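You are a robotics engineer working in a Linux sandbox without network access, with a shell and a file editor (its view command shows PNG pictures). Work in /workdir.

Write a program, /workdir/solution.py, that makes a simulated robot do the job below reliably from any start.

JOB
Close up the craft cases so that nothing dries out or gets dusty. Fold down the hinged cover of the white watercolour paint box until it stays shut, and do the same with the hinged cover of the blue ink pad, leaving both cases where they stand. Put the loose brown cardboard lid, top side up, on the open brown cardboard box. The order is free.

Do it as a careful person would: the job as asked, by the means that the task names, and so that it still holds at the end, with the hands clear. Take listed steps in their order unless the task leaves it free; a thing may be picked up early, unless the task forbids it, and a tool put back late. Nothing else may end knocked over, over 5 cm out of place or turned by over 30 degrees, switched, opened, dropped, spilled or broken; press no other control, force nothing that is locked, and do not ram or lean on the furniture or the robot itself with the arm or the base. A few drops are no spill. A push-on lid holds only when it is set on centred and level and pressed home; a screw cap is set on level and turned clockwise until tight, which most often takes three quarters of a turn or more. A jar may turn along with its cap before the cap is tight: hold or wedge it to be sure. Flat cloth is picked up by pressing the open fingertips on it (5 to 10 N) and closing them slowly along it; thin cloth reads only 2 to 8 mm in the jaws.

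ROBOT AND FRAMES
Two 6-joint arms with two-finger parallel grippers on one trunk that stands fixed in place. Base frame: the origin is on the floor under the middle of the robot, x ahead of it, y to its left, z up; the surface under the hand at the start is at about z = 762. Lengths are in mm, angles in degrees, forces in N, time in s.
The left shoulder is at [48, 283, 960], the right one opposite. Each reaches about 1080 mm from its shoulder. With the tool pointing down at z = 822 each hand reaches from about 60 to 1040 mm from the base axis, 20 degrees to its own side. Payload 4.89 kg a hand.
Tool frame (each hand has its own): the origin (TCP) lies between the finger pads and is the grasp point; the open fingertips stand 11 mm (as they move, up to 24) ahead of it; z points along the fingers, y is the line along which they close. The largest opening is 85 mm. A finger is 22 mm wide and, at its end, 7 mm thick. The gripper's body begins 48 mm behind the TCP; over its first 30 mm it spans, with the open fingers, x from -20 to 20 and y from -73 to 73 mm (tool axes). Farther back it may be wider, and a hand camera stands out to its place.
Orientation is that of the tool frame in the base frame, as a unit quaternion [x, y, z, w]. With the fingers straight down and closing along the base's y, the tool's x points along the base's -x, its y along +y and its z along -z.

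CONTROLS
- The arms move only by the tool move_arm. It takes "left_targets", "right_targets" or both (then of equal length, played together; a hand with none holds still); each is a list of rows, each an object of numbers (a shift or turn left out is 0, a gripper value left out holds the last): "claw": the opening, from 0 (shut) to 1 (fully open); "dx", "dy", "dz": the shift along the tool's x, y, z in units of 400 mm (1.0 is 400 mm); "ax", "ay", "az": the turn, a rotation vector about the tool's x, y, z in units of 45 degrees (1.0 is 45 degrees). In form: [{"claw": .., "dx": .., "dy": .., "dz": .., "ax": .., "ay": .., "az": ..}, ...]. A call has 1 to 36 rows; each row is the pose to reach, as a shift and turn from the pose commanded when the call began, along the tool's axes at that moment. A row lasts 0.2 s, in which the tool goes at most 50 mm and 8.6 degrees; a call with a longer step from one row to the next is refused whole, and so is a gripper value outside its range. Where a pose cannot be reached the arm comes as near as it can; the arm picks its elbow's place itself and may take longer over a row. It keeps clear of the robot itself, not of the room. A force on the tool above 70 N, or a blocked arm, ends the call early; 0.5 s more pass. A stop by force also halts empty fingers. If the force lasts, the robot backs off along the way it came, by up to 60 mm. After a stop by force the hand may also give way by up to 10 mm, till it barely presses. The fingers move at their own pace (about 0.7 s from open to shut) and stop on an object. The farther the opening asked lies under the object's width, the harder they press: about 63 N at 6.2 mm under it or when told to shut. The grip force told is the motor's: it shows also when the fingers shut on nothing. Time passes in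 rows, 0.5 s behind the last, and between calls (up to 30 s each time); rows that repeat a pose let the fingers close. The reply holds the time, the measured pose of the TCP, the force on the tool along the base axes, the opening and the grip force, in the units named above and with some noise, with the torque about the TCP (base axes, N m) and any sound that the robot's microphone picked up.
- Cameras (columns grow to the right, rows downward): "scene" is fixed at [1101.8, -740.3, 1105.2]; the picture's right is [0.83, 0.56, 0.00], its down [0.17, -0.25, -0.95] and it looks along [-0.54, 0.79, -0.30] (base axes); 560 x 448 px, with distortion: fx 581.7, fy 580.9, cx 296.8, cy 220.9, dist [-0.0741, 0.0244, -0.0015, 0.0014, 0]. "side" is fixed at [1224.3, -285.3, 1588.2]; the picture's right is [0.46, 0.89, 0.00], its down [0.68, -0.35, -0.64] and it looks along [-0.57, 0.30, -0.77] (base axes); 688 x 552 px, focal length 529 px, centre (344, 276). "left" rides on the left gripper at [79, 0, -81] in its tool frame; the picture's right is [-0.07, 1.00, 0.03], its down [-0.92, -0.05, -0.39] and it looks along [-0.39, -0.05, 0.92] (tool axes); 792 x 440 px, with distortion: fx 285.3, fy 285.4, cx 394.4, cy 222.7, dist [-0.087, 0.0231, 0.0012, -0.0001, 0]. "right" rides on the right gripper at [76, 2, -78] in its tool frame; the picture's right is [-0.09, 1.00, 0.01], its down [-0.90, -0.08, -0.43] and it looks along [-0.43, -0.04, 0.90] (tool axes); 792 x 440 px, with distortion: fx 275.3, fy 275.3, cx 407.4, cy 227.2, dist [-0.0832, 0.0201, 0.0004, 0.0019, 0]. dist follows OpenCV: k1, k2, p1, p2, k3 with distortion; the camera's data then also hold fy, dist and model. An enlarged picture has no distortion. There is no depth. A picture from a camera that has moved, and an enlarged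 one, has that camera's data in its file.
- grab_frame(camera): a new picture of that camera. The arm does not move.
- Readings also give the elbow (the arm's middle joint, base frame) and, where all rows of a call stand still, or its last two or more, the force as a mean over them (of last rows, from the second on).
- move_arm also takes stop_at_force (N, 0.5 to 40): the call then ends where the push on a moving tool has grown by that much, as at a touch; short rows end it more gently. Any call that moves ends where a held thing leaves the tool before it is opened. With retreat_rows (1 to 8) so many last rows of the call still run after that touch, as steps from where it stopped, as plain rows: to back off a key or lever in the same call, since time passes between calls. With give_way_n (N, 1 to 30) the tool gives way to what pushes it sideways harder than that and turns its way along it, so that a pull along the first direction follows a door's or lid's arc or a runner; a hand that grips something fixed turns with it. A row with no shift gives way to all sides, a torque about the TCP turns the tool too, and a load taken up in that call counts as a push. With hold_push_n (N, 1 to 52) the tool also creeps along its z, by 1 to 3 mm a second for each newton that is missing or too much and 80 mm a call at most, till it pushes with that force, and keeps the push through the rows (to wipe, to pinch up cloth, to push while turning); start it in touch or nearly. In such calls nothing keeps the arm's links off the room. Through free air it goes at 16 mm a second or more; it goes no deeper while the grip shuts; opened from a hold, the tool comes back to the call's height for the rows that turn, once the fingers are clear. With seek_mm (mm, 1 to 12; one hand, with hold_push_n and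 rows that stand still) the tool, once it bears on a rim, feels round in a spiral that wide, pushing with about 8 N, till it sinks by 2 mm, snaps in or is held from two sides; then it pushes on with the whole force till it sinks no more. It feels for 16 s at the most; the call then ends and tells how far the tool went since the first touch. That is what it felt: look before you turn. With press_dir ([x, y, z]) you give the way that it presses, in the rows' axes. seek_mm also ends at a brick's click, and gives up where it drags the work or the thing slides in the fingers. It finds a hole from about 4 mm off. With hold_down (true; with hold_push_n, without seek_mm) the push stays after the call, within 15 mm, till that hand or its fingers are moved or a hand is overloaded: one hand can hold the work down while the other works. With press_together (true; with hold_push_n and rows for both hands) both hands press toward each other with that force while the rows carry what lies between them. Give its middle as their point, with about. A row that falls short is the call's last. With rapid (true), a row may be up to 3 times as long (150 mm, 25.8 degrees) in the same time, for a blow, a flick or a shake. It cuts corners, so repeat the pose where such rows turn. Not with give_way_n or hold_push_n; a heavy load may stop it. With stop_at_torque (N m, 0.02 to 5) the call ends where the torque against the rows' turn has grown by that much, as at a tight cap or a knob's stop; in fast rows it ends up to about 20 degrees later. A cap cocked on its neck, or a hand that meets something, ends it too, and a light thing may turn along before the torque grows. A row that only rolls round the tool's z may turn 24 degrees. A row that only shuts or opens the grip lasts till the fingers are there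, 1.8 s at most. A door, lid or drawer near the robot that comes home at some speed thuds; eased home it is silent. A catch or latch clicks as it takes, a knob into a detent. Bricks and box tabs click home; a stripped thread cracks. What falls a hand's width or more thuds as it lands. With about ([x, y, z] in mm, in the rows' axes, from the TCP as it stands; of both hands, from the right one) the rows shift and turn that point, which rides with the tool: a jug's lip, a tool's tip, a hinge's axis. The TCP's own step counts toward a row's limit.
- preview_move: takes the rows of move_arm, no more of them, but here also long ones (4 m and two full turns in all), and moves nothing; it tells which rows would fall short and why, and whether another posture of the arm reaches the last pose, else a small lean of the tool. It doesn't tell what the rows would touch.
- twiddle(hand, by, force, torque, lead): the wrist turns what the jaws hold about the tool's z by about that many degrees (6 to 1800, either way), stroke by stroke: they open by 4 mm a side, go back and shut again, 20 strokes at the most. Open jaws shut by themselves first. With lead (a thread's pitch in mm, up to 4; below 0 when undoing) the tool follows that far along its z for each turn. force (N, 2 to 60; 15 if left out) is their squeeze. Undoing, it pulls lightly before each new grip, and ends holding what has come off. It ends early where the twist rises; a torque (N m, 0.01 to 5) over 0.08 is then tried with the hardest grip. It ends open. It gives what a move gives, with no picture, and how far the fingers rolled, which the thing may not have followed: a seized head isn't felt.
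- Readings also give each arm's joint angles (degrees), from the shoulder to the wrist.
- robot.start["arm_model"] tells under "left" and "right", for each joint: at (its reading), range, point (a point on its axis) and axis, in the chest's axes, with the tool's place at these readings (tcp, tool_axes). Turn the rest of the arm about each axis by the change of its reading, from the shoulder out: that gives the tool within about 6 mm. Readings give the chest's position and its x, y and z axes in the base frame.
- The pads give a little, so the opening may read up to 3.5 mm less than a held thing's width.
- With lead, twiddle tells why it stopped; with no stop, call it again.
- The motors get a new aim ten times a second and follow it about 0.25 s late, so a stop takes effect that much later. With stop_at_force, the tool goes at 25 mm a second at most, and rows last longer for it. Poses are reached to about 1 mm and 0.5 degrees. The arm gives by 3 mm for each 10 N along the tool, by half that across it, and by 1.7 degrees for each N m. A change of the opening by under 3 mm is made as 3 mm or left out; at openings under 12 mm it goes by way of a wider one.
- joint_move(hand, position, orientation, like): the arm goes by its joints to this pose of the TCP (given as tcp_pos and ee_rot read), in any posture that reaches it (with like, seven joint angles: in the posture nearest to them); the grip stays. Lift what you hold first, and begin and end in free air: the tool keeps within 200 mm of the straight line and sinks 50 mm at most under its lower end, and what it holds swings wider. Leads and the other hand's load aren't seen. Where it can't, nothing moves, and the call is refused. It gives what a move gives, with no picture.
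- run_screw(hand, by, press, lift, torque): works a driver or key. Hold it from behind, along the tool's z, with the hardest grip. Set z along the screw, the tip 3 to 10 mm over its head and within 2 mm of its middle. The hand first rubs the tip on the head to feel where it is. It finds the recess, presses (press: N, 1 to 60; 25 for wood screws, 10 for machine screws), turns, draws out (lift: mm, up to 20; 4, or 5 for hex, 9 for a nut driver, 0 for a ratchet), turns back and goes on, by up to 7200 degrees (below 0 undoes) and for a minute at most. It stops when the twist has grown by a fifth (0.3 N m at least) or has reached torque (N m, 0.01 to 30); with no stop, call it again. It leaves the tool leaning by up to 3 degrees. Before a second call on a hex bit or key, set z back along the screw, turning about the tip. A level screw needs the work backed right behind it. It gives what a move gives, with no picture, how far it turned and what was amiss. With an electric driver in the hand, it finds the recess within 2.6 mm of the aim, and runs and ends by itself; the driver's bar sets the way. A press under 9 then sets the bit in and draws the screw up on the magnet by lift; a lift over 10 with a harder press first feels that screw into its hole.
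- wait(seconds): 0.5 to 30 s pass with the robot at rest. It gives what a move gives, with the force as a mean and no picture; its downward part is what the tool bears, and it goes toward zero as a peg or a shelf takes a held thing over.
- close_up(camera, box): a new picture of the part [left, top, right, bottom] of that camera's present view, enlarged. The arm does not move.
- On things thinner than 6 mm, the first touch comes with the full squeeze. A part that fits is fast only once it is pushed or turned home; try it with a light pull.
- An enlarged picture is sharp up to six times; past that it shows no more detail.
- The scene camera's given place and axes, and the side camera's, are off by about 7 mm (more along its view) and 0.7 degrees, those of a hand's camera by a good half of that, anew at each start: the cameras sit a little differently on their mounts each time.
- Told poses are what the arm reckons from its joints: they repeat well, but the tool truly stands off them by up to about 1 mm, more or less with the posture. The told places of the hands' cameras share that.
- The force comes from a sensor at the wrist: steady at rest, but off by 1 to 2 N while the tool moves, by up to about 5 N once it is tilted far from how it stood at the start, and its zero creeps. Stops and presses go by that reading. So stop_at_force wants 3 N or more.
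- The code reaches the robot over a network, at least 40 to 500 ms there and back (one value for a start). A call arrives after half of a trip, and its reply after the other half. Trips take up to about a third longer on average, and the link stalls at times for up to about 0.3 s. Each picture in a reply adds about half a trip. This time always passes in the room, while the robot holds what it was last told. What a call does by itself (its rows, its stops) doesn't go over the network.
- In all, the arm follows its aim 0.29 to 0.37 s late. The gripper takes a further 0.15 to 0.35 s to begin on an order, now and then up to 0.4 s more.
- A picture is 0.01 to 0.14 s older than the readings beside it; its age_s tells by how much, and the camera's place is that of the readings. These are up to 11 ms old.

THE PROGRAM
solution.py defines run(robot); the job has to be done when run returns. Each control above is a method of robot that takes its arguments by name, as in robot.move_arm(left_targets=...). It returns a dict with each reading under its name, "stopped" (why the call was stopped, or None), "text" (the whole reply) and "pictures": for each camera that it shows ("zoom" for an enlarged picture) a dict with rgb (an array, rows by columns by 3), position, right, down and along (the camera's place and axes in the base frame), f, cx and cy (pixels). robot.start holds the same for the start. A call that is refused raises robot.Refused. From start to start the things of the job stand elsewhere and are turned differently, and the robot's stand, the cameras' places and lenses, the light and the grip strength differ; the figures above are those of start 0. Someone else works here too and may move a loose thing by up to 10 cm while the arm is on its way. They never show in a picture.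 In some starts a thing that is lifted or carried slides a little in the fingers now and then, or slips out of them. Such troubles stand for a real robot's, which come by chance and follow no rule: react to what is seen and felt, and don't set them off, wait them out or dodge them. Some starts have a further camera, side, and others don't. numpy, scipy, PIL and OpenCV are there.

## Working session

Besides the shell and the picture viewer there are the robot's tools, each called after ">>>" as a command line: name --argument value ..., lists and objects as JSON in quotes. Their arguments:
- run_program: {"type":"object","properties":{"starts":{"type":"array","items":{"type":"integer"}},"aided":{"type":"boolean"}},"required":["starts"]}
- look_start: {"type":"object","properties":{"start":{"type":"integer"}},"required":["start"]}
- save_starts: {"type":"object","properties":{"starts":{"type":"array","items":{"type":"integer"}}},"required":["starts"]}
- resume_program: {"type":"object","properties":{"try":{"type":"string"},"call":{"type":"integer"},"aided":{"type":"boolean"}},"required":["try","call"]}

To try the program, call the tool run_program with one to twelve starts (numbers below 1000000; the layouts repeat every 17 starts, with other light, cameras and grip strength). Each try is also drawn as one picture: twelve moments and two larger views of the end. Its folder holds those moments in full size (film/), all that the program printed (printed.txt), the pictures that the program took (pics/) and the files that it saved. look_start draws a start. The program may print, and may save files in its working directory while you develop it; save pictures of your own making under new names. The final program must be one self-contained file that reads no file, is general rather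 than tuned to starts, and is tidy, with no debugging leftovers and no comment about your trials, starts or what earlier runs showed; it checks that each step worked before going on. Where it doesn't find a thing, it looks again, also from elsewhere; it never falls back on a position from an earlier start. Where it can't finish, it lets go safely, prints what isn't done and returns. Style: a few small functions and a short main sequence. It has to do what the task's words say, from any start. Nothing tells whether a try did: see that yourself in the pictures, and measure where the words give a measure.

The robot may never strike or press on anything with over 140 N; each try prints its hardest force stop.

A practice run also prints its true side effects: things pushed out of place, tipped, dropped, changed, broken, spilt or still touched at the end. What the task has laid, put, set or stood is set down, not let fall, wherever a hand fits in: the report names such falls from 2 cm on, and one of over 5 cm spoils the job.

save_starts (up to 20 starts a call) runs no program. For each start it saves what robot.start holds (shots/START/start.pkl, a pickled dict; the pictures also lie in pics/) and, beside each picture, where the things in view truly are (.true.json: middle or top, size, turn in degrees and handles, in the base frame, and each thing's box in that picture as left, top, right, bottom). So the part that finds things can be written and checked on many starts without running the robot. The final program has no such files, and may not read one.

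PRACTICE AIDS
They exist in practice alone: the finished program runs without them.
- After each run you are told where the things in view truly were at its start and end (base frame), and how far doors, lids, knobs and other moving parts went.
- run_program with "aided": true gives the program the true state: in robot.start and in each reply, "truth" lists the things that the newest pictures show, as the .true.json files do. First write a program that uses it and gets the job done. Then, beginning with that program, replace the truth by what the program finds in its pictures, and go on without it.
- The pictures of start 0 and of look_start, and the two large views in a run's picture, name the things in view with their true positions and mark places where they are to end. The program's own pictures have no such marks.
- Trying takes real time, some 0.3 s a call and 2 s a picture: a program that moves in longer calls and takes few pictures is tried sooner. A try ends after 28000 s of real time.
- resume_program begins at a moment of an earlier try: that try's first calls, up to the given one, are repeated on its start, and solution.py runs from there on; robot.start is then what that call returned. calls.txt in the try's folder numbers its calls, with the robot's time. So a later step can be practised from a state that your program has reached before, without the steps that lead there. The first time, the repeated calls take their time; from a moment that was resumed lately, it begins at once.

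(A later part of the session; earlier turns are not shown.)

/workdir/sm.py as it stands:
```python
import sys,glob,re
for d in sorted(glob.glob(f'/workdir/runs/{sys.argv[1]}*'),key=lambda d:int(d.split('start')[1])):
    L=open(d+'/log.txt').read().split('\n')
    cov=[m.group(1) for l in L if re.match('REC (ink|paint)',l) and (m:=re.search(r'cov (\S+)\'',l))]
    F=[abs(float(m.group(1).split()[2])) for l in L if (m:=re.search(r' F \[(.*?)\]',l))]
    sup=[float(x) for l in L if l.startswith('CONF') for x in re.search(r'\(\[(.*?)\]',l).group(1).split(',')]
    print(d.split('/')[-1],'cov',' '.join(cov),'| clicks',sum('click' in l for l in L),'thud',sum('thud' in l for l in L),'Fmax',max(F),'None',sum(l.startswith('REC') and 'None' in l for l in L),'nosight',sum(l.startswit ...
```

>>> run_program --starts '[9,10,11,12,13,14,15,16]'

```text
start 9: the program ran to its end; ended at 365 s after 175 calls; force stops 0; side effects: none; picture: runs/025_start9/film.png
truly, at the start (base frame, mm): gift box lid middle [733.0, 422.0, 768.0], turned 2.0 degrees; gift box middle [804.0, 106.0, 780.0], turned -16.0 degrees; ink pad lid middle [775.0, -387.0, 803.0], turned to 100.2 degrees (shut 0.0, open 180.0); paint box lid middle [792.0, -138.0, 800.0], turned to 100.5 degrees (shut 0.0, open 180.0); ink pad middle [729.0, -383.0, 767.0], turned -94.0 degrees; paper circle middle [870.0, -545.0, 760.0], its own corners [[852.0, -524.0, 760.0], [849.0, -562.0, 760.0], [887.0, -565.0, 760.0], [890.0, -527.0, 760.0]], 100% lying open; glue cap middle [941.0, -470.0, 834.0], turned -94.0 degrees; glue stick middle [941.0, -470.0, 803.0], turned -94.0 degrees; paper slip middle [850.0, -664.0, 760.0], its own corners [[814.0, -611.0, 760.0], [813.0, -716.0,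 760.0], [887.0, -717.0, 760.0], [888.0, -612.0, 760.0]], 100% lying open; glue stick knob middle [941.0, -470.0, 766.0], turned to -0.0 degrees (shut 0.0, open 360.0); paint box middle [748.0, -134.0, 766.0], turned -94.0 degrees
truly, at the end (base frame, mm): gift box lid middle [806.0, 102.0, 796.0], turned -16.0 degrees; gift box middle [805.0, 103.0, 780.0], turned -16.0 degrees; ink pad lid middle [731.0, -384.0, 773.0], turned to -0.0 degrees (shut 0.0, open 180.0); paint box lid middle [750.0, -134.0, 773.0], turned to -0.0 degrees (shut 0.0, open 180.0); ink pad middle [733.0, -384.0, 767.0], turned -95.0 degrees
truly, parts that move: ink pad lid turns from 0 (shut) to 180 (open) degrees: 100.2 at the start, -0 to 100.8 on the way, -0 at the end; paint box lid turns from 0 (shut) to 180 (open) degrees: 100.5 at the start, -0 to 101.4 on the way, -0 at the end; glue stick knob turns from 0 (shut) to 360 (open) degrees: -0 at the start, -0 to -0 on the way, -0 at the end; lamp head turns from -20 (shut) to 70 (open) degrees: 27.6 at the start, 27.6 to 27.6 on the way, 27.6 at the end; lamp switch turns from -12 (shut) to 12 (open) degrees: 12 at the start, 12 to 12 on the way, 12 at the end; peg's sprung half turns from 0 (shut) to 14 (open) degrees: -0 at the start, -0 to -0 on the way, -0 at the end; peg's sprung half turns from 0 (shut) to 14 (open) degrees: -0 at the start, -0 to -0 on the way, -0 at the end; peg's sprung half turns from 0 (shut) to 14 (open) degrees: -0 at the start, -0 to -0 on the way, -0 at the end
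Looking again: the hand met resistance or lost its hold.

start 10: the program ran to its end; ended at 287 s after 129 calls; force stops 0; side effects: none; picture: runs/025_start10/film.png
truly, at the start (base frame, mm): gift box lid middle [721.0, 344.0, 774.0], turned -67.0 degrees; gift box middle [735.0, 178.0, 786.0], turned -104.0 degrees; ink pad lid middle [793.0, -358.0, 809.0], turned to 100.2 degrees (shut 0.0, open 180.0); paint box lid middle [812.0, -108.0, 804.0], turned to 100.2 degrees (shut 0.0, open 180.0); ink pad middle [747.0, -353.0, 773.0], turned -96.0 degrees; paper circle middle [884.0, -518.0, 766.0], its own corners [[867.0, -497.0, 766.0], [863.0, -535.0, 766.0], [901.0, -538.0, 766.0], [904.0, -501.0, 766.0]], 100% lying open; glue cap middle [956.0, -445.0, 840.0], turned -96.0 degrees; glue stick middle [956.0, -445.0, 809.0], turned -96.0 degrees; paper slip middle [862.0, -636.0, 766.0], its own corners [[826.0, -582.0, 766.0], [823.0, -687.0, 766.0], [897.0, -690.0, 766.0], [900.0, -585.0, 766.0]], 100% lying open; glue stick knob middle [956.0, -445.0, 772.0], turned to -0.0 degrees (shut 0.0, open 360.0); paint box middle [772.0, -104.0, 771.0], turned -96.0 degrees; wooden disc middle [824.0, -760.0, 769.0], turned -84.0 degrees; mixing dish middle [949.0, -675.0, 777.0], turned -130.0 degrees
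truly, at the end (base frame, mm): gift box lid middle [734.0, 177.0, 802.0], turned -104.0 degrees; gift box middle [734.0, 177.0, 786.0], turned -104.0 degrees; ink pad lid middle [746.0, -353.0, 780.0], turned to -0.0 degrees (shut 0.0, open 180.0); paint box lid middle [771.0, -104.0, 779.0], turned to -0.0 degrees (shut 0.0, open 180.0); ink pad middle [747.0, -353.0, 773.0], turned -96.0 degrees
truly, parts that move: ink pad lid turns from 0 (shut) to 180 (open) degrees: 100.2 at the start, -0 to 101.1 on the way, -0 at the end; paint box lid turns from 0 (shut) to 180 (open) degrees: 100.2 at the start, -0 to 102 on the way, -0 at the end; glue stick knob turns from 0 (shut) to 360 (open) degrees: -0 at the start, -0 to -0 on the way, -0 at the end; lamp switch turns from -12 (shut) to 12 (open) degrees: 12 at the start, 12 to 12 on the way, 12 at the end; peg's sprung half turns from 0 (shut) to 14 (open) degrees: -0 at the start, -0 to -0 on the way, -0 at the end; peg's sprung half turns from 0 (shut) to 14 (open) degrees: -0 at the start, -0 to -0 on the way, -0 at the end; peg's sprung half turns from 0 (shut) to 14 (open) degrees: -0 at the start, -0 to -0 on the way, -0 at the end

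start 11: the program ran to its end; ended at 422 s after 167 calls; force stops 0; side effects: none; picture: runs/025_start11/film.png
truly, at the start (base frame, mm): gift box lid middle [690.0, 427.0, 773.0], turned 103.0 degrees; gift box middle [677.0, 197.0, 785.0], turned 57.0 degrees; ink pad lid middle [895.0, -242.0, 808.0], turned to 100.2 degrees (shut 0.0, open 180.0); paint box lid middle [865.0, 7.0, 805.0], turned to 100.5 degrees (shut 0.0, open 180.0); ink pad middle [848.0, -247.0, 772.0], turned -84.0 degrees; paint box middle [821.0, 2.0, 770.0], turned -84.0 degrees; pen cap middle [906.0, 369.0, 771.0], turned -165.0 degrees; felt pen middle [892.0, 421.0, 771.0], turned -165.0 degrees; glue cap middle [1073.0, -293.0, 839.0], turned -84.0 degrees; paper circle middle [1017.0, -379.0, 765.0], its own corners [[996.0, -362.0, 765.0], [1000.0, -400.0, 765.0], [1038.0, -396.0, 765.0], [1033.0, -358.0, 765.0]], 100% lying open; glue stick middle [1073.0, -293.0, 808.0], turned -84.0 degrees; glue stick knob middle [1073.0, -293.0, 771.0], turned to -0.0 degrees (shut 0.0, open 360.0); paper strip middle [1056.0, 279.0, 765.0], its own corners [[1189.0, 342.0, 766.0], [914.0, 241.0, 766.0], [923.0, 216.0, 765.0], [1198.0, 317.0, 766.0]], 100% lying open; paper strip middle [1058.0, 261.0, 766.0], its own corners [[1198.0, 307.0, 766.0], [911.0, 238.0, 766.0], [918.0, 212.0, 767.0], [1207.0, 281.0, 765.0]], 100% lying open
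truly, at the end (base frame, mm): gift box lid middle [674.0, 197.0, 801.0], turned 57.0 degrees; gift box middle [675.0, 197.0, 785.0], turned 57.0 degrees; ink pad lid middle [849.0, -247.0, 778.0], turned to -0.0 degrees (shut 0.0, open 180.0); paint box lid middle [872.0, 14.0, 767.0], turned to 180.0 degrees (shut 0.0, open 180.0)
truly, parts that move: ink pad lid turns from 0 (shut) to 180 (open) degrees: 100.2 at the start, -0 to 100.7 on the way, -0 at the end; paint box lid turns from 0 (shut) to 180 (open) degrees: 100.5 at the start, 100.5 to 180 on the way, 180 at the end; glue stick knob turns from 0 (shut) to 360 (open) degrees: -0 at the start, -0 to -0 on the way, -0 at the end; lamp head turns from -20 (shut) to 70 (open) degrees: 27.6 at the start, 27.6 to 27.6 on the way, 27.6 at the end; peg's sprung half turns from 0 (shut) to 14 (open) degrees: -0 at the start, -0 to -0 on the way, -0 at the end; peg's sprung half turns from 0 (shut) to 14 (open) degrees: -0 at the start, -0 to -0 on the way, -0 at the end; lamp switch turns from -12 (shut) to 12 (open) degrees: 12 at the start, 12 to 12 on the way, 12 at the end; peg's sprung half turns from 0 (shut) to 14 (open) degrees: -0 at the start, -0 to -0 on the way, -0 at the end
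Looking again: the cardboard lid is not where it was expected.

start 12: the program ran to its end; ended at 336 s after 159 calls; force stops 0; side effects: none; picture: runs/025_start12/film.png
truly, at the start (base frame, mm): gift box lid middle [699.0, 158.0, 764.0], turned 152.0 degrees; gift box middle [612.0, -79.0, 776.0], turned 27.0 degrees; ink pad lid middle [773.0, -371.0, 799.0], turned to 100.2 degrees (shut 0.0, open 180.0); paint box lid middle [780.0, -121.0, 795.0], turned to 100.3 degrees (shut 0.0, open 180.0); ink pad middle [727.0, -369.0, 763.0], turned -93.0 degrees; paint box middle [738.0, -119.0, 762.0], turned -93.0 degrees; glue cap middle [941.0, -448.0, 830.0], turned -93.0 degrees; paper circle middle [873.0, -525.0, 756.0], its own corners [[855.0, -506.0, 756.0], [853.0, -544.0, 756.0], [891.0, -545.0, 756.0], [893.0, -507.0, 756.0]], 100% lying open
truly, at the end (base frame, mm): gift box lid middle [615.0, -80.0, 792.0], turned -153.0 degrees; gift box middle [614.0, -80.0, 776.0], turned 27.0 degrees; ink pad lid middle [727.0, -368.0, 770.0], turned to -0.0 degrees (shut 0.0, open 180.0); paint box lid middle [737.0, -119.0, 769.0], turned to -0.0 degrees (shut 0.0, open 180.0); ink pad middle [729.0, -368.0, 763.0], turned -92.0 degrees
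truly, parts that move: ink pad lid turns from 0 (shut) to 180 (open) degrees: 100.2 at the start, -0 to 100.6 on the way, -0 at the end; paint box lid turns from 0 (shut) to 180 (open) degrees: 100.3 at the start, -0 to 100.5 on the way, -0 at the end; glue stick knob turns from 0 (shut) to 360 (open) degrees: -0 at the start, -0 to -0 on the way, -0 at the end; lamp head turns from -20 (shut) to 70 (open) degrees: 27.6 at the start, 27.6 to 27.6 on the way, 27.6 at the end; peg's sprung half turns from 0 (shut) to 14 (open) degrees: -0 at the start, -0 to -0 on the way, -0 at the end
Looking again: the cardboard lid is not where it was expected.

start 13: the program ran to its end; ended at 317 s after 140 calls; force stops 0; side effects: none; picture: runs/025_start13/film.png
truly, at the start (base frame, mm): gift box lid middle [749.0, 541.0, 761.0], turned -47.0 degrees; gift box middle [751.0, 304.0, 773.0], turned 52.0 degrees; ink pad lid middle [853.0, -276.0, 796.0], turned to 100.2 degrees (shut 0.0, open 180.0); paint box lid middle [844.0, -26.0, 792.0], turned to 100.2 degrees (shut 0.0, open 180.0); ink pad middle [806.0, -277.0, 760.0], turned -89.0 degrees; paint box middle [803.0, -27.0, 759.0], turned -89.0 degrees
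truly, at the end (base frame, mm): gift box lid middle [753.0, 304.0, 789.0], turned 52.0 degrees; gift box middle [753.0, 304.0, 773.0], turned 52.0 degrees; ink pad lid middle [807.0, -276.0, 767.0], turned to -0.0 degrees (shut 0.0, open 180.0); paint box lid middle [803.0, -26.0, 766.0], turned to -0.0 degrees (shut 0.0, open 180.0)
truly, parts that move: ink pad lid turns from 0 (shut) to 180 (open) degrees: 100.2 at the start, -0 to 100.8 on the way, -0 at the end; paint box lid turns from 0 (shut) to 180 (open) degrees: 100.2 at the start, -0 to 101.6 on the way, -0 at the end; lamp head turns from -20 (shut) to 70 (open) degrees: 27.6 at the start, 27.6 to 27.6 on the way, 27.6 at the end; glue stick knob turns from 0 (shut) to 360 (open) degrees: -0 at the start, -0 to -0 on the way, -0 at the end; lamp switch turns from -12 (shut) to 12 (open) degrees: 12 at the start, 12 to 12 on the way, 12 at the end; peg's sprung half turns from 0 (shut) to 14 (open) degrees: -0 at the start, -0 to -0 on the way, -0 at the end; peg's sprung half turns from 0 (shut) to 14 (open) degrees: -0 at the start, -0 to -0 on the way, -0 at the end; peg's sprung half turns from 0 (shut) to 14 (open) degrees: -0 at the start, -0 to -0 on the way, -0 at the end

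start 14: the program ran to its end; ended at 352 s after 169 calls; force stops 0; side effects: none; picture: runs/025_start14/film.png
truly, at the start (base frame, mm): gift box lid middle [640.0, 603.0, 763.0], turned -117.0 degrees; gift box middle [551.0, 238.0, 775.0], turned -166.0 degrees; ink pad lid middle [794.0, -195.0, 798.0], turned to 100.2 degrees (shut 0.0, open 180.0); paint box lid middle [770.0, 54.0, 793.0], turned to 100.2 degrees (shut 0.0, open 180.0); ink pad middle [748.0, -198.0, 762.0], turned -86.0 degrees; pen cap middle [827.0, 415.0, 761.0], turned -167.0 degrees; felt pen middle [814.0, 467.0, 761.0], turned -167.0 degrees; paint box middle [729.0, 51.0, 760.0], turned -86.0 degrees; peg's sprung half middle [931.0, 474.0, 767.0], turned to -0.0 degrees (shut 0.0, open 14.0); clothes peg middle [929.0, 480.0, 760.0], turned -75.0 degrees
truly, at the end (base frame, mm): gift box lid middle [555.0, 238.0, 791.0], turned -166.0 degrees; gift box middle [555.0, 238.0, 775.0], turned -166.0 degrees; ink pad lid middle [750.0, -198.0, 768.0], turned to -0.0 degrees (shut 0.0, open 180.0); paint box lid middle [729.0, 51.0, 768.0], turned to -0.0 degrees (shut 0.0, open 180.0); felt pen middle [814.0, 467.0, 761.0], turned -167.0 degrees
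truly, parts that move: ink pad lid turns from 0 (shut) to 180 (open) degrees: 100.2 at the start, -0 to 101.6 on the way, -0 at the end; paint box lid turns from 0 (shut) to 180 (open) degrees: 100.2 at the start, -0 to 101.4 on the way, -0 at the end; peg's sprung half turns from 0 (shut) to 14 (open) degrees: -0 at the start, -0 to -0 on the way, -0 at the end; lamp head turns from -20 (shut) to 70 (open) degrees: 27.6 at the start, 27.6 to 27.6 on the way, 27.6 at the end; glue stick knob turns from 0 (shut) to 360 (open) degrees: -0 at the start, -0 to -0 on the way, -0 at the end; peg's sprung half turns from 0 (shut) to 14 (open) degrees: -0 at the start, -0 to -0 on the way, -0 at the end; lamp switch turns from -12 (shut) to 12 (open) degrees: 12 at the start, 12 to 12 on the way, 12 at the end; peg's sprung half turns from 0 (shut) to 14 (open) degrees: -0 at the start, -0 to -0 on the way, -0 at the end

start 15: the program ran to its end; ended at 326 s after 135 calls; force stops 0; side effects: none; picture: runs/025_start15/film.png
truly, at the start (base frame, mm): gift box lid middle [793.0, 414.0, 777.0], turned 85.0 degrees; gift box middle [665.0, 72.0, 789.0], turned -62.0 degrees; ink pad lid middle [791.0, -345.0, 812.0], turned to 100.2 degrees (shut 0.0, open 180.0); paint box lid middle [800.0, -95.0, 808.0], turned to 100.3 degrees (shut 0.0, open 180.0); ink pad middle [745.0, -342.0, 776.0], turned -93.0 degrees; pen cap middle [900.0, 256.0, 775.0], turned -174.0 degrees; felt pen middle [894.0, 310.0, 775.0], turned -174.0 degrees; paint box middle [757.0, -93.0, 774.0], turned -93.0 degrees
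truly, at the end (base frame, mm): gift box lid middle [663.0, 70.0, 805.0], turned -62.0 degrees; gift box middle [663.0, 70.0, 789.0], turned -62.0 degrees; ink pad lid middle [746.0, -342.0, 782.0], turned to -0.0 degrees (shut 0.0, open 180.0); paint box lid middle [758.0, -94.0, 782.0], turned to -0.0 degrees (shut 0.0, open 180.0); ink pad middle [747.0, -342.0, 776.0], turned -93.0 degrees
truly, parts that move: ink pad lid turns from 0 (shut) to 180 (open) degrees: 100.2 at the start, -0 to 102 on the way, -0 at the end; paint box lid turns from 0 (shut) to 180 (open) degrees: 100.3 at the start, -0 to 102 on the way, -0 at the end; glue stick knob turns from 0 (shut) to 360 (open) degrees: -0 at the start, -0 to -0 on the way, -0 at the end; lamp head turns from -20 (shut) to 70 (open) degrees: 27.6 at the start, 27.6 to 27.6 on the way, 27.6 at the end; peg's sprung half turns from 0 (shut) to 14 (open) degrees: -0 at the start, -0 to -0 on the way, -0 at the end; lamp switch turns from -12 (shut) to 12 (open) degrees: 12 at the start, 12 to 12 on the way, 12 at the end; peg's sprung half turns from 0 (shut) to 14 (open) degrees: -0 at the start, -0 to -0 on the way, -0 at the end; peg's sprung half turns from 0 (shut) to 14 (open) degrees: -0 at the start, -0 to -0 on the way, -0 at the end

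start 16: the program ran to its end; ended at 304 s after 133 calls; force stops 0; side effects: none; picture: runs/025_start16/film.png
truly, at the start (base frame, mm): gift box lid middle [768.0, 294.0, 774.0], turned -52.0 degrees; gift box middle [715.0, 80.0, 786.0], turned 137.0 degrees; ink pad lid middle [740.0, -370.0, 809.0], turned to 100.2 degrees (shut 0.0, open 180.0); paint box lid middle [763.0, -121.0, 809.0], turned to 101.4 degrees (shut 0.0, open 180.0); ink pad middle [693.0, -366.0, 773.0], turned -95.0 degrees; paint box middle [716.0, -117.0, 772.0], turned -95.0 degrees
truly, at the end (base frame, mm): gift box lid middle [715.0, 78.0, 802.0], turned -42.0 degrees; gift box middle [714.0, 78.0, 786.0], turned 138.0 degrees; ink pad lid middle [694.0, -366.0, 780.0], turned to -0.0 degrees (shut 0.0, open 180.0); paint box lid middle [717.0, -117.0, 781.0], turned to -0.0 degrees (shut 0.0, open 180.0); ink pad middle [695.0, -367.0, 773.0], turned -95.0 degrees
truly, parts that move: ink pad lid turns from 0 (shut) to 180 (open) degrees: 100.2 at the start, -0 to 101.3 on the way, -0 at the end; paint box lid turns from 0 (shut) to 180 (open) degrees: 101.4 at the start, -0 to 103 on the way, -0 at the end; glue stick knob turns from 0 (shut) to 360 (open) degrees: -0 at the start, -0 to -0 on the way, -0 at the end; peg's sprung half turns from 0 (shut) to 14 (open) degrees: -0 at the start, -0 to -0 on the way, -0 at the end; lamp head turns from -20 (shut) to 70 (open) degrees: 27.6 at the start, 27.6 to 27.6 on the way, 27.6 at the end; peg's sprung half turns from 0 (shut) to 14 (open) degrees: -0 at the start, -0 to -0 on the way, -0 at the end; lamp switch turns from -12 (shut) to 12 (open) degrees: 12 at the start, 12 to 12 on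 the way, 12 at the end; peg's sprung half turns from 0 (shut) to 14 (open) degrees: -0 at the start, -0 to -0 on the way, -0 at the end
```

```bash
cd /workdir && python sm.py 025; grep -n "" runs/025_start11/log.txt | awk -F: '$1>40 && $1<135' | cut -c1-210
```

```text
025_start9 cov 101.8 4.0 -0.7 101.2 3.6 0.1 | clicks 2 thud 0 Fmax 14.9 None 0 nosight 0 lidREC 3 reach 0 minsup [0.71, 0.71]
025_start10 cov 101.8 3.6 -0.4 100.9 3.9 -0.4 | clicks 2 thud 0 Fmax 1.8 None 0 nosight 0 lidREC 2 reach 0 minsup [0.68, 0.8]
025_start11 cov 101.8 3.1 -1.1 101.1 -0.5 -0.7 | clicks 1 thud 0 Fmax 59.6 None 0 nosight 0 lidREC 3 reach 2 minsup [0.01, 0.69]
025_start12 cov 101.9 4.5 -0.7 101.4 4.7 -0.1 | clicks 2 thud 0 Fmax 44.3 None 0 nosight 0 lidREC 3 reach 0 minsup [0.01, 0.63]
025_start13 cov 101.6 4.2 -0.8 100.9 4.7 -0.3 | clicks 2 thud 0 Fmax 25.5 None 0 nosight 0 lidREC 2 reach 0 minsup [0.68, 0.75]
025_start14 cov 101.8 2.6 -0.2 101.1 4.0 0.2 | clicks 2 thud 0 Fmax 2.3 None 1 nosight 2 lidREC 2 reach 0 minsup [0.63, 0.66]
025_start15 cov 101.6 4.5 -0.3 101.0 3.8 0.1 | clicks 2 thud 0 Fmax 14.4 None 0 nosight 0 lidREC 2 reach 0 minsup [0.68, 0.69]
025_start16 cov 101.8 4.0 -1.1 102.1 3.2 0.1 | clicks 2 thud 0 Fmax 17.4 None 0 nosight 0 lidREC 2 reach 0 minsup [0.68, 0.69]
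41:   mv r 121.5 [ 767.5   30.8 1009.9  116.6   15.2   -8.3] err [ 0.5 -0.3 -0.6] F [ 0.7 -1.2  0.4] o 85.0 85.2 0.1   
42:SIGHT paint box [15] [(821, 2, -85)]
43:   mv r 126.9 [809.2  -4.2 914.2  29.1 -18.    0.1] err [-0.1  0.2 -0. ] F [ 0.6 -1.3  0.4] o 85.0 85.2 0.0   
44:   mv r 132.0 [835.4 -50.2 891.9 -58.8  14.9   8.4] err [0.3 0.2 0.1] F [ 0.6 -0.2  0.6] o 85.0 85.2 0.1   
45:REC paint box [15, 16, 17] ('int box (820.3,1.6,765.2) yaw -83.3 pr 0.0,0.0 sc 1.013 cov 101.1', [0.74, 0.74, 0.72]) [-0.7 -2.5  3.4 -0.1 -0.2  0.1] 1.6
46:   mv r 137.3 [843.9 -29.7 897.8  -0.8   8.6   3.2] err [-33.9  24.8  25. ] F [ 0.  -1.3  1.2] o 45.0 45.1 0.0   REACH
47:CONF 18 int box (819.8,1.7,765.2) yaw -83.2 pr 0.0,0.0 sc 1.013 cov 101.0 ([0.69], [138]) d [-0.1 -0.6  0.   0.1  0.   0. ]
48:   mv r 139.7 [844.6 -27.5 891.4   7.9   7.6   2.2] err [-31.9  23.7  63.5] F [ 0.7 -0.1  0. ] o None 45.1 0.0   REACH
49:   mv r 141.6 [844.7 -27.5 891.4   7.9   7.6   2.2] err [ 0.1 -0.   0. ] F [ 1.   0.1 -0.1] o 12.5 12.0 0.1   
50:   mv r 154.1 [828.1   2.7 827.5  97.    0.2 -45.9] err [ 0.  -0.5  0.1] F [ 0.5 -2.1 -0.1] o None 12.0 0.0   
51:   mv r 155.8 [828.1   2.7 827.4  97.    0.2 -45.9] err [ 0.  -0.3  0. ] F [ 0.4 -2.  -0.1] o 25.0 25.2 0.1   
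52:   mv r 157.9 [792.   -1.9 861.4  97.    0.2 -45.9] err [-0.2  0.4 -0.2] F [-0.3 -1.6 -0.2] o None 25.2 0.1   
53:   mv r 162.7 [862.1   5.1 887.3   6.9  -4.    1.6] err [-0.4 -0.4  0.1] F [ 0.7 -0.9  0.8] o 70.0 70.8 0.0   
54:   mv r 169.2 [811.2   1.6 809.6   6.9  -0.    0.1] err [-0.2  0.9  0.5] F [ 0.6 -0.3  1.6] o None 70.8 0.0   
55:   mv r 171.3 [810.8   1.1 859.2   6.9  -0.1   0.1] err [-0.6  0.3  0. ] F [ 1.8 -0.5  0.3] o None 70.8 0.0   
56:   mv r 173.0 [811.4   1.  951.5   6.9  -0.1   0.1] err [-0.   0.1 -0.5] F [ 0.1 -0.6  0.1] o None 70.8 0.0   
57:   mv r 177.1 [ 449.2 -419.7 1020.8    0.     0.1    0.1] err [-0.8  0.2  0.8] F [ 0.2 -0.5  1.1] o 85.0 85.2 0.0   
58:   mv l 181.0 [ 821.9   66.6 1006.7   59.1   14.8   -8.1] err [-0.4  0.1 -0.7] F [ 0.9 -0.1  0.7] o 85.0 85.2 0.1   
59:SIGHT paint box [19] [(808, 2, -80)]
60:   mv l 186.3 [805.9   4.3 916.  -29.1 -18.1  -0.1] err [0.9 0.  0.3] F [ 1.1 -0.7  1.2] o 85.0 85.2 0.0   
61:   mv l 191.6 [ 770.4  -43.6  888.9 -117.    14.9    8.4] err [-0.2  0.   0.1] F [ 0.6 -0.4  1.4] o 85.0 85.2 0.1   
62:REC paint box [19, 20, 21] ('int box (807.4,-0.4,756.6) yaw -81.7 pr 0.0,0.0 sc 1.017 cov -0.5', [0.77, 0.77, 0.76]) [ 0.8  1.2  1.9  0.   0.  -0. ] 1.3
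63:   mv l 198.3 [780.   -4.2 818.2   8.3   0.   -0.1] err [-0.1  0.2 -0.1] F [ 0.8 -0.6  0.2] o 70.0 70.3 0.1   
64:CONF 22 int box (807.8,-0.7,756.6) yaw -81.6 pr 0.0,0.0 sc 1.017 cov -0.5 ([0.81], [28]) d [0.4 0.4 0.  0.1 0.  0. ]
65:   mv l 202.2 [780.9  -4.8 792.    8.3   0.1   0. ] err [ 0.3 -0.1  6.1] F [ 0.5 -0.6  1.8] o None 70.3 0.1 ): the force on the tool changed by as muc  
66:   mv l 203.9 [781.3  -4.9 791.8   8.3  -0.1  -0. ] err [ 0.3 -0.   4.1] F [-0.3  0.4  7.9] o None 70.3 1.8   
67:   mv l 206.9 [782.1  -5.2 791.4   8.3  -0.4  -0.1] err [ 1.1 -0.5 10.4] F [-2.5  0.2 19.5] o None 69.6 8.7   
68:   mv l 209.0 [782.4  -5.7 791.    8.3  -0.9   0. ] err [ 1.8 -1.2 16.4] F [-2.   1.9 29.6] o None 70.1 13.1   
69:   mv l 211.8 [783.   -5.2 789.9   8.3  -1.5  -0.6] err [ 2.8 -1.2 20.9] F [-0.5  1.8 36.3] o None 71.3 17.4   
70:   mv l 214.5 [783.5  -5.4 789.1   8.3  -1.2  -0.5] err [ 3.3 -1.8 25.4] F [-3.9  1.3 44.9] o None 72.7 23.4   
71:   mv l 216.2 [783.8  -5.4 788.8   8.4  -1.6  -0.7] err [ 4.3 -2.2 28.9] F [-2.5  1.6 50.4] o None 73.2 26.1   
72:   mv l 217.9 [784.1  -5.3 788.6   8.4  -1.6  -1.2] err [ 5.1 -2.6 32.3] F [-1.4  1.2 55.8] o None 73.7 29.8   
73:   mv l 220.2 [784.2  -5.7 788.5   8.4  -2.1  -1. ] err [ 5.3 -3.3 34.3] F [-0.8  0.1 59.6] o None 73.7 31.9   
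74:   mv l 222.2 [778.4  -3.3 803.8   8.4   0.1   0.1] err [-0.1 -0.1 -0.4] F [ 0.6 -0.9 -0.1] o None 71.3 2.3 : the held thing left the tool; the comman  
75:   mv l 224.1 [778.2  -3.1 952.1   8.4  -0.1  -0. ] err [-0.3  0.2  0.1] F [ 0.6 -0.4  0.2] o None 70.1 0.1   
76:   mv l 228.0 [ 449.2  419.7 1019.9    0.    -0.2    0. ] err [-0.8 -0.4 -0.1] F [0.6 0.3 0.2] o 85.0 85.2 0.0   
77:   mv r 232.0 [ 806.8  -58.9 1005.4  -58.6   14.9    8. ] err [-1.2  0.  -0.3] F [ 0.1 -0.7  0.4] o 85.0 85.2 0.3   
78:SIGHT paint box [23] [(805, 6, -80)]
79:   mv r 237.4 [793.6   0.4 909.3  29.9 -18.2  -0.1] err [0.1 0.8 0.3] F [ 0.1 -1.9  0.5] o 85.0 85.2 0.1   
80:   mv r 242.5 [767.4  44.3 886.1 117.4  14.7  -8.2] err [ 0.6  0.4 -0.2] F [ 0.7 -1.   1.2] o 85.0 85.2 0.1   
81:REC paint box [23, 24, 25] ('int box (805.3,2.9,754.9) yaw -80.6 pr 0.0,0.0 sc 1.014 cov -0.7', [0.76, 0.8, 0.82]) [-0.7 -0.9  2.4 -0.1  0.   0.2] 1.6
82:SIGHT cardboard lid [0, 1, 2, 3] [(692, 425, -80)]
83:SIGHT cardboard box [0, 1, 2, 3] [(678, 195, 55)]
84:   mv r 251.0 [755.6  51.8 934.7 117.3  14.6  -8.2] err [-0.3  0.   0.4] F [ 0.1 -0.3  0.3] o None 85.2 0.2   
85:   mv r 252.8 [755.8  52.2 952.4 117.3   0.1   0.1] err [ 0.1 -0.3  0.4] F [ 0.2 -0.2  0.2] o None 85.2 0.0   
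86:   mv r 256.9 [ 450.3 -420.3 1019.6    0.    -0.2    0. ] err [ 0.3 -0.4 -0.4] F [ 0.9 -0.1  0.6] o 85.0 85.2 0.0   
87:   mv l 260.7 [664.1 366.9 982.7 -87.2  15.    8.1] err [ 0.2 -0.3 -0.6] F [0.2 0.1 1.4] o 85.0 85.2 0.0   
88:SIGHT cardboard lid [26] [(692, 427, -80)]
89:   mv l 266.1 [687.5 428.7 891.6   0.6 -18.2   0.1] err [0.2 0.3 0.3] F [ 0.1 -1.2  0.9] o 85.0 85.2 0.1   
90:   mv l 271.3 [677.6 485.9 864.1  88.6  15.1  -8.2] err [0.6 0.1 0. ] F [ 1.  -0.3  0.8] o 85.0 85.2 0.1   
91:REC cardboard lid [26, 27, 28] ('ard lid (690.3,426.8,764.7) yaw -77.7 pr 0.1,0.2 sc 1.001 cov 0.0', [0.89, 0.89, 0.88]) [ 1.1  0.7  2.5  0.  -0.  -0.1] 1.5
92:   mv l 275.8 [ 668.5  260.  1007.3   67.8   14.7   -8.2] err [-0.6  0.7  0.2] F [0.4 0.1 0.4] o 85.0 85.2 0.0   
93:SIGHT cardboard box [29] [(680, 197, 55)]
94:   mv l 281.1 [676.  199.  915.3 -19.7 -18.1  -0.1] err [ 0.2 -0.7 -0. ] F [ 0.7 -0.9  1.4] o 85.0 85.2 0.0   
95:   mv l 286.2 [ 649.1  146.   888.4 -107.7   14.9    8.4] err [ 0.4 -0.3 -0. ] F [ 0.6  0.2 -0.1] o 85.0 85.2 0.1   
96:REC cardboard box [29, 30, 31] ('ard box (676.9,197.0,765.1) yaw 56.6 pr 0.0,0.0 sc 1.001 cov 0.0', [0.91, 0.84, 0.85]) [ 1.1  0.7  2.5  0.  -0.  -0.1] 1.1
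97:   mv l 290.7 [690.  427.  850.3 -77.8   0.1  -0.1] err [-0.4 -0.  -0.4] F [ 1.1 -0.7  0.2] o 85.0 85.2 0.1   
98:CONF 32 ard lid (690.1,427.0,764.6) yaw -77.8 pr 0.1,0.2 sc 1.001 cov 0.0 ([0.88], [60]) d [-0.2 -0.2 -0.  -0.1 -0.   0. ]
99:   mv l 294.9 [690.  427.1 803.1 -77.8   0.2   0.1] err [-0.2  0.1  0.5] F [0.7 0.  0. ] o None 85.2 0.1   
100:CONF 33 ard lid (690.1,427.0,764.6) yaw -77.7 pr 0.1,0.2 sc 1.001 cov 0.0 ([0.88, 0.01], [60, 60]) d [-0.   0.   0.   0.1  0.  -0. ]
101:   mv l 296.8 [690.  427.  803.  -77.8   0.2   0.1] err [-0.1  0.   0.2] F [0.3 0.  0.4] o 85.0 85.2 0.0   
102:   mv l 298.9 [689.9 426.9 852.4 -77.8   0.2   0.1] err [-0.1  0.  -0.4] F [0.7 0.1 0.4] o None 85.2 0.0   
103:   mv l 300.6 [690.  426.8 951.9 -77.8   0.1   0.2] err [-0.   0.1 -0.1] F [-0.1  0.2 -0.1] o None 85.2 0.1   
104:   mv l 302.7 [ 662.6  368.6 1000.9  -86.9   14.5    8.5] err [ 0.1 -0.3 -0.6] F [-0.3  0.5  0.3] o 85.0 85.2 0.1   
105:SIGHT cardboard lid [34] [(690, 515, -80)]
106:   mv l 308.3 [685.5 516.  909.5   8.5 -17.8  -0. ] err [-0.1  0.5  0.1] F [ 0.4 -0.8  1.3] o 85.0 85.2 0.0   
107:   mv l 313.6 [668.  571.  882.8  96.5  14.8  -8.3] err [0.3 0.1 0.5] F [ 1.1 -0.8  0.8] o 85.0 85.2 0.1   
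108:REC cardboard lid [34, 35, 36] ('ard lid (693.4,518.2,763.5) yaw -77.7 pr -0.1,0.3 sc 0.998 cov 0.0', [0.89, 0.88, 0.9]) [ 0.9  1.1  0.9  0.   0.1 -0.1] 1.5
109:   mv l 318.6 [ 668.5  261.9 1010.4   67.9   14.8   -8.1] err [-0.1  0.   0.3] F [0.5 0.3 0.3] o 85.0 85.2 0.1   
110:SIGHT cardboard box [37] [(679, 199, 55)]
111:   mv l 323.9 [675.5 201.4 918.3 -19.5 -18.1  -0.2] err [ 0.1  0.  -0. ] F [ 0.8 -0.4  1.4] o 85.0 85.2 0.0   
112:   mv l 329.1 [ 648.6  147.7  891.3 -107.7   15.     8.2] err [ 0.4 -0.3 -0.2] F [1.2 0.1 1.4] o 85.0 85.2 0.1   
113:REC cardboard box [37, 38, 39] ('ard box (677.1,197.1,764.5) yaw 56.5 pr 0.0,0.0 sc 0.998 cov 0.0', [0.9, 0.83, 0.85]) [ 0.9  1.1  0.9  0.   0.1 -0.1] 1.1
114:   mv l 333.9 [693.  518.2 848.6 -78.   -0.3   0.2] err [ 0.1  0.1 -0.8] F [ 0.8 -0.3  0.3] o 85.0 85.2 0.1   
115:CONF 40 ard lid (692.7,518.3,763.4) yaw -77.7 pr -0.1,0.3 sc 0.998 cov 0.0 ([0.88], [60]) d [-0.2 -0.6 -0.1 -0.  -0.  -0. ]
116:   mv l 338.0 [692.1 518.4 801.2 -77.5  -0.2   0.1] err [-0.2 -0.4 -0.2] F [ 1.2 -0.5  1.2] o None 85.2 0.1   
117:CONF 41 ard lid (692.8,517.7,762.1) yaw -77.7 pr -0.1,0.3 sc 1.005 cov 0.0 ([0.9, 0.86], [60, 60]) d [ 0.6 -0.1 -1.2  0.   0.   0. ]
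118:   mv l 341.2 [693.3 518.1 780.1 -77.5  -0.2   0.1] err [-0.3  0.7 -0. ] F [0.7 0.  2.3] o None 85.2 0.1   
119:CONF 42 ard lid (692.8,517.7,762.3) yaw -77.7 pr -0.1,0.3 sc 1.004 cov 0.0 ([0.89, 0.84, 0.9], [60, 60, 48]) d [-0.1 -0.   0.2  0.   0.   0. ]
120:   mv l 343.2 [693.2 518.1 780.2 -77.5  -0.2   0.1] err [-0.2  0.4  0.1] F [1.1 0.2 1.7] o 82.25 85.2 0.0   
121:   mv l 344.9 [693.2 518.1 780.2 -77.5  -0.2   0.1] err [-0.2  0.3  0.1] F [ 0.5 -0.1  1.7] o 79.05 79.2 0.0   
122:   mv l 346.9 [693.2 518.1 780.2 -77.5  -0.2   0.1] err [-0.1  0.2  0. ] F [0.8 0.2 2. ] o 82.0 82.1 0.1   
123:   mv l 348.8 [692.9 517.6 780.1 -77.5  -0.2   0.1] err [ 0.3 -0.2 -0.1] F [0.7 0.2 1.4] o 78.8 79.2 0.1   
124:   mv l 350.8 [692.9 517.6 780.1 -77.5  -0.2   0.1] err [ 0.2 -0.2 -0.1] F [ 0.7 -0.1  1.5] o 81.75 82.1 0.1   
125:   mv l 352.8 [692.9 517.6 780.1 -77.5  -0.2   0.1] err [ 0.2 -0.1 -0. ] F [ 0.7 -0.1  1.4] o 78.55 79.2 0.1   
126:   mv l 354.8 [692.9 517.6 780.1 -77.5  -0.2   0.1] err [ 0.1 -0.1 -0. ] F [0.1 0.2 1.6] o 81.5 82.1 0.0   
127:   mv l 356.8 [692.9 517.6 780.1 -77.5  -0.2   0.1] err [ 0.1 -0.1 -0. ] F [ 0.4 -0.1  1.3] o 78.3 79.2 0.2   
128:   mv l 358.8 [692.9 517.6 780.1 -77.5  -0.2   0.1] err [ 0.1 -0.1 -0. ] F [ 0.7 -0.2  1.4] o 81.25 82.1 0.1   
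129:   mv l 360.7 [692.9 517.6 780.1 -77.5  -0.2   0.1] err [ 0.1 -0.  -0. ] F [0.3 0.2 1.1] o 78.05 78.0 0.0   
130:   mv l 362.7 [692.9 517.6 780.1 -77.5  -0.2   0.1] err [ 0. -0. -0.] F [0.6 0.  1. ] o 81.0 81.1 0.1   
131:   mv l 364.7 [692.9 517.6 780.1 -77.5  -0.2   0.1] err [ 0. -0. -0.] F [0.8 0.2 1.7] o 77.8 78.0 0.0   
132:   mv l 366.7 [692.9 517.6 780.1 -77.5  -0.2   0.1] err [ 0. -0. -0.] F [0.6 0.2 1.1] o 80.75 81.1 0.0   
133:   mv l 368.7 [692.9 517.6 780.1 -77.5  -0.2   0.1] err [ 0. -0. -0.] F [0.9 0.2 1.2] o 77.55 78.0 0.0   
134:   mv l 370.7 [692.9 517.6 780.1 -77.5  -0.2   0.1] err [ 0. -0. -0.] F [0.7 0.  1.4] o 80.5 81.1 0.0   
```

```bash
cd /workdir && ls runs/025_start11; grep -n -B1 -A1 "137\.\|139\." runs/025_start11/calls.txt | cut -c1-400 | head; echo; grep -n "" runs/025_start9/log.txt | awk -F: '$1>78' | grep -v " o 8[0-2]\.\| o 7[6-9]\." | cut -c1-200 | head -50; echo; grep -n "REC\|SIGHT" runs/025_start14/log.txt | cut -c1-200
```

```text
calls.txt
film
film.png
log.txt
pics
printed.txt
solution.py
views.pkl
51-51 132.4 s grab_frame
52:52 137.3 s move_arm
53:53 137.7 s grab_frame
54:54 139.7 s move_arm
55-55 141.6 s move_arm

79:   mv r 191.8 [703.9 -79.7 952.8 110.5  -0.1  -0.2] err [ 0.1 -0.1  0.8] F [0.3 0.1 0.1] o None 85.3 0.0   
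80:   mv r 195.3 [ 448.6 -419.6 1019.3   -0.3   -0.5    0.1] err [-1.4  0.3 -0.7] F [0.2 0.4 1.3] o 85.0 85.3 0.1   
81:   mv l 198.8 [705.7 474.9 988.   87.7  15.   -8.2] err [-0.  -0.1 -0.1] F [-0.2  0.4  0.4] o 85.0 85.3 0.0   
82:SIGHT cardboard lid [26] [(738, 420, 0), (560, 422, -90)]
83:   mv l 203.3 [731.5 413.7 894.9   0.3 -18.1  -0.2] err [-0.5  0.   0.3] F [-1.3  0.7  0.9] o 85.0 85.3 0.0   
84:   mv l 207.6 [719.1 361.2 867.6 -88.   14.7   8.3] err [0.5 0.2 0.3] F [-1.1  0.7 -0.3] o 85.0 85.3 0.0   
85:REC cardboard lid [26, 27, 28] ('ard lid (732.5,422.0,758.7) yaw 1.6 pr 0.1,-0.2 sc 1.002 cov 0.0', [0.88, 0.87, 0.88]) [-3.3 -1.7 -4.2 -0.1 -0.2  0. ] 1.7
86:   mv l 211.9 [ 744.    62.7 1009.3 -111.3   15.1    7.9] err [ 0.3 -0.1 -0.9] F [-1.2  0.2  0. ] o 85.0 85.3 0.1   
87:SIGHT cardboard box [29] [(804, 108, -15)]
88:   mv l 217.2 [795.6 104.  918.4 -22.8 -18.1   0. ] err [-0.3 -0.7 -0.3] F [-1.1  0.4  0.7] o 85.0 85.3 0.0   
89:   mv l 221.5 [821.2 163.7 892.9  65.2  15.1  -8.2] err [-0.7 -0.5 -0.7] F [ 0.3 -0.3  0. ] o 85.0 85.3 0.0   
90:REC cardboard box [29, 30, 31] ('ard box (803.6,106.6,759.1) yaw -15.5 pr 0.0,0.0 sc 1.002 cov 0.0', [0.86, 0.88, 0.87]) [-3.3 -1.7 -4.2 -0.1 -0.2  0. ] 1.3
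91:   mv l 225.8 [732.4 421.8 844.7   1.6   0.2  -0.1] err [-0.4 -0.5 -0.1] F [0.3 0.3 0.4] o 85.0 85.3 0.1   
92:CONF 32 ard lid (732.5,422.7,758.8) yaw 1.6 pr 0.1,-0.2 sc 1.003 cov 0.0 ([0.88], [60]) d [ 0.   0.7  0.1  0.  -0.  -0. ]
93:   mv l 229.1 [733.3 422.8 796.1   1.6   0.3   0. ] err [ 0.7 -0.  -0.8] F [0.3 0.2 0.2] o None 85.3 0.1   
94:CONF 33 ard lid (732.4,422.7,759.4) yaw 1.6 pr 0.1,-0.2 sc 0.999 cov 0.0 ([0.88, 0.88], [60, 60]) d [-0.1  0.   0.5 -0.   0.   0. ]
95:   mv l 231.8 [732.7 422.5 776.9   1.7  -0.1  -0.3] err [ 0.3 -0.3 -0.4] F [-0.4  0.6  0.3] o None 85.3 0.0   
96:CONF 34 ard lid (732.4,422.7,759.5) yaw 1.6 pr 0.1,-0.2 sc 0.998 cov 0.0 ([0.89, 0.87, 0.87], [60, 60, 48]) d [-0.   0.   0.1 -0.   0.   0. ]
109:   mv l 252.0 [732.9 423.  824.2   1.7  -0.1  -0.3] err [-0.1 -0.4  0.6] F [ 0.   0.1 -0.4] o None 77.5 1.1   
110:   mv l 255.5 [836.5  96.5 822.3 -15.3   0.4   0.1] err [-0.9 -1.  -1.3] F [-0.3  0.7 -0.2] o None 77.5 0.5   
111:CONF 35 ard lid (836.0,97.0,804.2) yaw -15.2 pr 0.2,0.2 sc 1.003 cov 0.0 ([0.71], [84]) d [-0.   0.   0.1  0.   0.1  0. ]
112:CONF 35 ard box (804.3,107.1,758.8) yaw -15.6 pr 0.0,0.0 sc 1.003 cov 0.0 ([0.93], [20]) d [ 0.5  0.6 -0.3 -0.   0.   0. ]
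113:   mv l 258.5 [800.4 115.1 831.2 -15.9  -5.3  -7.5] err [ 0.   0.3 -0.2] F [-0.1  0.4  0.1] o None 77.5 0.9   
114:   mv l 260.0 [800.1 114.9 820.3 -15.9  -5.2  -7.5] err [-0.2  0.1 -0.1] F [-0.2  0.   0.3] o None 77.5 0.8   
115:   mv l 262.2 [804.5 106.5 820.7 -15.9  -5.1  -6.9] err [-2.2  1.8  9.7] F [ 0.   0.6 -0.3] o None 78.0 1.4 : the force on the tool changed by as much  
116:   mv l 263.3 [804.2 107.9 831.2 -15.9  -4.5  -6.7] err [-0.7  1.3 -0. ] F [-0.2  0.5 -0.4] o None 78.0 1.4   
117:   mv l 266.6 [731.3 422.7 826.9   1.7   0.3   0.5] err [-1.6  0.7  3.7] F [-0.4  0.1 -0.3] o None 78.0 1.6   
118:   mv l 269.9 [733.3 421.6 775.7   1.7  -0.1   0.2] err [ 0.4 -0.4 -0.4] F [-0.7 -0.2  2. ] o None 77.5 1.5   
119:   mv l 271.2 [733.2 421.6 775.7   1.7  -0.1   0.2] err [ 0.2 -0.3 -0.3] F [-0.2  0.4  0.4] o 85.0 85.3 0.1   
120:   mv l 272.9 [733.4 421.4 825.6   1.7  -0.1   0.2] err [ 0.4 -0.4 -0.3] F [ 0.   0.4 -0.4] o None 85.3 0.0   
121:   mv l 274.4 [732.9 421.4 951.5   1.7   0.   -0.2] err [-0.1 -0.4 -0.5] F [ 0.1  0.5 -0.7] o None 85.3 0.0   
122:   mv l 277.9 [710.3 480.5 999.9  88.4  14.8  -8.1] err [ 0.4  0.1 -0.2] F [-0.2  0.4  0.2] o 85.0 85.3 0.1   
123:SIGHT cardboard lid [36] [(729, 424, 0), (565, 426, 85)]
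124:   mv l 282.5 [723.5 417.  906.7   0.2 -18.3   0.1] err [ 0.1 -0.  -0.2] F [-1.3  0.8  0.8] o 85.0 85.3 0.0   
125:   mv l 286.7 [710.2 365.  879.6 -87.5  14.8   8.2] err [-0.  -0.2  0.1] F [-0.8  0.7  0.1] o 85.0 85.3 0.1   
126:REC cardboard lid [36, 37, 38] ('ard lid (732.1,421.6,759.4) yaw 1.8 pr 0.1,-0.3 sc 1.002 cov 0.0', [0.88, 0.87, 0.88]) [-3.1 -1.7 -3.6 -0.1 -0.2  0.1] 1.7
127:   mv l 291.0 [ 747.9   66.5 1007.6 -111.    14.7    8.1] err [0.1 0.2 0.2] F [-1.1  0.8  0. ] o 85.0 85.3 0.1   
128:SIGHT cardboard box [39] [(804, 105, -15)]
129:   mv l 295.5 [795.7 100.9 916.3 -23.  -18.    0. ] err [0.3 0.1 0.3] F [-1.2  0.2  0.2] o 85.0 85.3 0.1   
130:   mv l 299.7 [820.4 161.1 890.1  65.   15.   -8.4] err [ 0.1  0.5 -0.2] F [0.7 0.1 0.1] o 85.0 85.3 0.0   
131:REC cardboard box [39, 40, 41] ('ard box (803.8,105.3,759.6) yaw -15.6 pr 0.0,0.0 sc 1.002 cov 0.0', [0.89, 0.86, 0.88]) [-3.1 -1.7 -3.6 -0.1 -0.2  0.1] 1.3
132:   mv l 304.0 [732.1 422.3 846.2   1.7   0.1  -0.5] err [-0.1  0.3  0.8] F [ 0.5  0.4 -0.1] o 85.0 85.3 0.0   
133:CONF 42 ard lid (731.8,422.0,759.4) yaw 1.8 pr 0.1,-0.3 sc 1.002 cov 0.0 ([0.88], [60]) d [-0.3  0.5 -0.  -0.   0.   0. ]
134:   mv l 307.5 [732.  421.9 797.    1.8   0.2  -0.5] err [ 0.1 -0.3 -0.4] F [-0.4  0.6  0.5] o None 85.3 0.1   
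135:CONF 43 ard lid (731.7,422.2,760.0) yaw 1.8 pr 0.1,-0.3 sc 0.998 cov 0.0 ([0.87, 0.88], [60, 60]) d [-0.2  0.1  0.6  0.  -0.  -0. ]
136:   mv l 309.4 [732.1 421.9 777.9   1.8   0.2  -0.5] err [ 0.4 -0.4 -0.1] F [-0.3  0.4  0.5] o None 85.3 0.0   
137:CONF 44 ard lid (731.2,422.1,760.8) yaw 1.8 pr 0.1,-0.3 sc 0.993 cov 0.0 ([0.88, 0.85, 0.87], [60, 60, 48]) d [-0.5 -0.1  0.7  0.  -0.  -0. ]
148:   mv l 326.5 [731.8 422.1 823.6   1.8   0.2  -0.5] err [-0.3  0.2 -0.1] F [ 0.2  0.9 -1.1] o None 77.5 1.3   
149:   mv l 330.0 [837.2  95.7 822.5 -15.4  -0.3   0.4] err [-1.  -0.3 -1.2] F [ 0.1  0.4 -0.2] o None 77.5 1.0   
150:CONF 45 ard lid (838.0,96.2,804.0) yaw -15.2 pr -0.8,0.6 sc 1.001 cov 0.0 ([0.73], [85]) d [-0. -0.  0.  0.  0. -0.]

7:SIGHT ink pad [0, 1, 2, 3] [(742, -195, -85)]
10:SIGHT ink pad [4] [(748, -201, -85)]
13:REC ink pad [4, 5, 6] ('ink pad (746.6,-198.1,756.9) yaw -85.8 pr 0.0,0.0 sc 0.986 cov 101.8', [0.75, 0.75, 0.72]) [ 2.1  0.2  4.   0.  -0.1 -0.2] 1.6
26:SIGHT ink pad [8] [(751, -198, -85)]
29:REC ink pad [8, 9, 10] ('ink pad (750.5,-197.7,752.5) yaw -85.8 pr 0.0,0.0 sc 0.999 cov 2.6', [0.85, 0.9, 0.87]) [ 1.7  0.9  1.2  0.   0.1 -0.1] 1.5
36:SIGHT ink pad [12] [(751, -198, -85)]
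39:REC ink pad [12, 13, 14] ('ink pad (751.1,-197.1,752.6) yaw -85.8 pr 0.0,0.0 sc 1.000 cov -0.2', [0.84, 0.91, 0.86]) [ 2.1  0.4  1.6  0.1 -0.  -0.2] 1.6
40:SIGHT paint box [0, 1, 2, 3] [(724, 49, -85), (898, -484, -85), (538, -534, -90)]
45:SIGHT paint box [15] [(726, 55, -85)]
48:REC paint box [15, 16, 17] ('int box (727.7,50.9,755.9) yaw -86.1 pr 0.0,0.0 sc 0.958 cov 101.1', [0.74, 0.69, 0.73]) [ 3.2  2.3  2.9  0.1  0.2 -0.2] 1.6
61:SIGHT paint box [19] [(730, 51, -85)]
64:REC paint box [19, 20, 21] ('int box (729.0,50.5,754.2) yaw -86.4 pr 0.0,0.0 sc 0.957 cov 4.0', [0.87, 0.9, 0.85]) [ 2.3  1.5  1.3  0.   0.4 -0.4] 1.6
71:SIGHT paint box [23] [(729, 51, -85)]
74:REC paint box [23, 24, 25] ('int box (729.4,50.6,752.8) yaw -86.4 pr 0.0,0.0 sc 0.962 cov 0.2', [0.8, 0.91, 0.87]) [ 2.4  2.2  0.9  0.   0.3 -0.4] 1.5
75:SIGHT cardboard lid [0, 1, 2, 3] [(640, 602, 65)]
76:SIGHT cardboard box [0, 1, 2, 3] [(740, 5, 10), (740, 81, 10)]
78:SIGHT cardboard lid [26] [(638, 602, 65)]
81:REC cardboard lid [26, 27, 28] ('ard lid (640.7,603.1,755.3) yaw 63.0 pr -0.4,0.1 sc 1.000 cov 0.0', [0.88, 0.85, 0.89]) [ 3.2  2.3  3.2  0.1  0.2 -0.2] 1.5
83:SIGHT cardboard box [29] [(730, 31, 90)]
86:REC cardboard box [29, 30, 31] None [ 3.2  2.3  3.2  0.1  0.2 -0.2] 1.1
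88:SIGHT cardboard box [32] []
94:SIGHT cardboard box [33, 34, 35, 36] []
104:SIGHT cardboard box [37, 38, 39, 40, 41, 42, 43] [(550, 240, 15), (726, 69, 90), (1068, -121, 15)]
107:SIGHT cardboard box [44] [(552, 238, 15)]
110:REC cardboard box [44, 45, 46] ('ard box (551.5,238.3,755.7) yaw 13.8 pr 0.0,0.0 sc 1.000 cov 0.0', [0.74, 0.78, 0.77]) [ 3.2  2.3  3.2  0.1  0.2 -0.2] 1.2
145:SIGHT cardboard lid [51] [(557, 238, 15)]
148:REC cardboard lid [51, 52, 53] ('ard lid (555.4,238.0,783.1) yaw 13.6 pr -0.3,-0.0 sc 1.001 cov 0.0', [0.89, 0.86, 0.86]) [ 3.2  2.5  3.5  0.1  0.2 -0.1] 1.5
```

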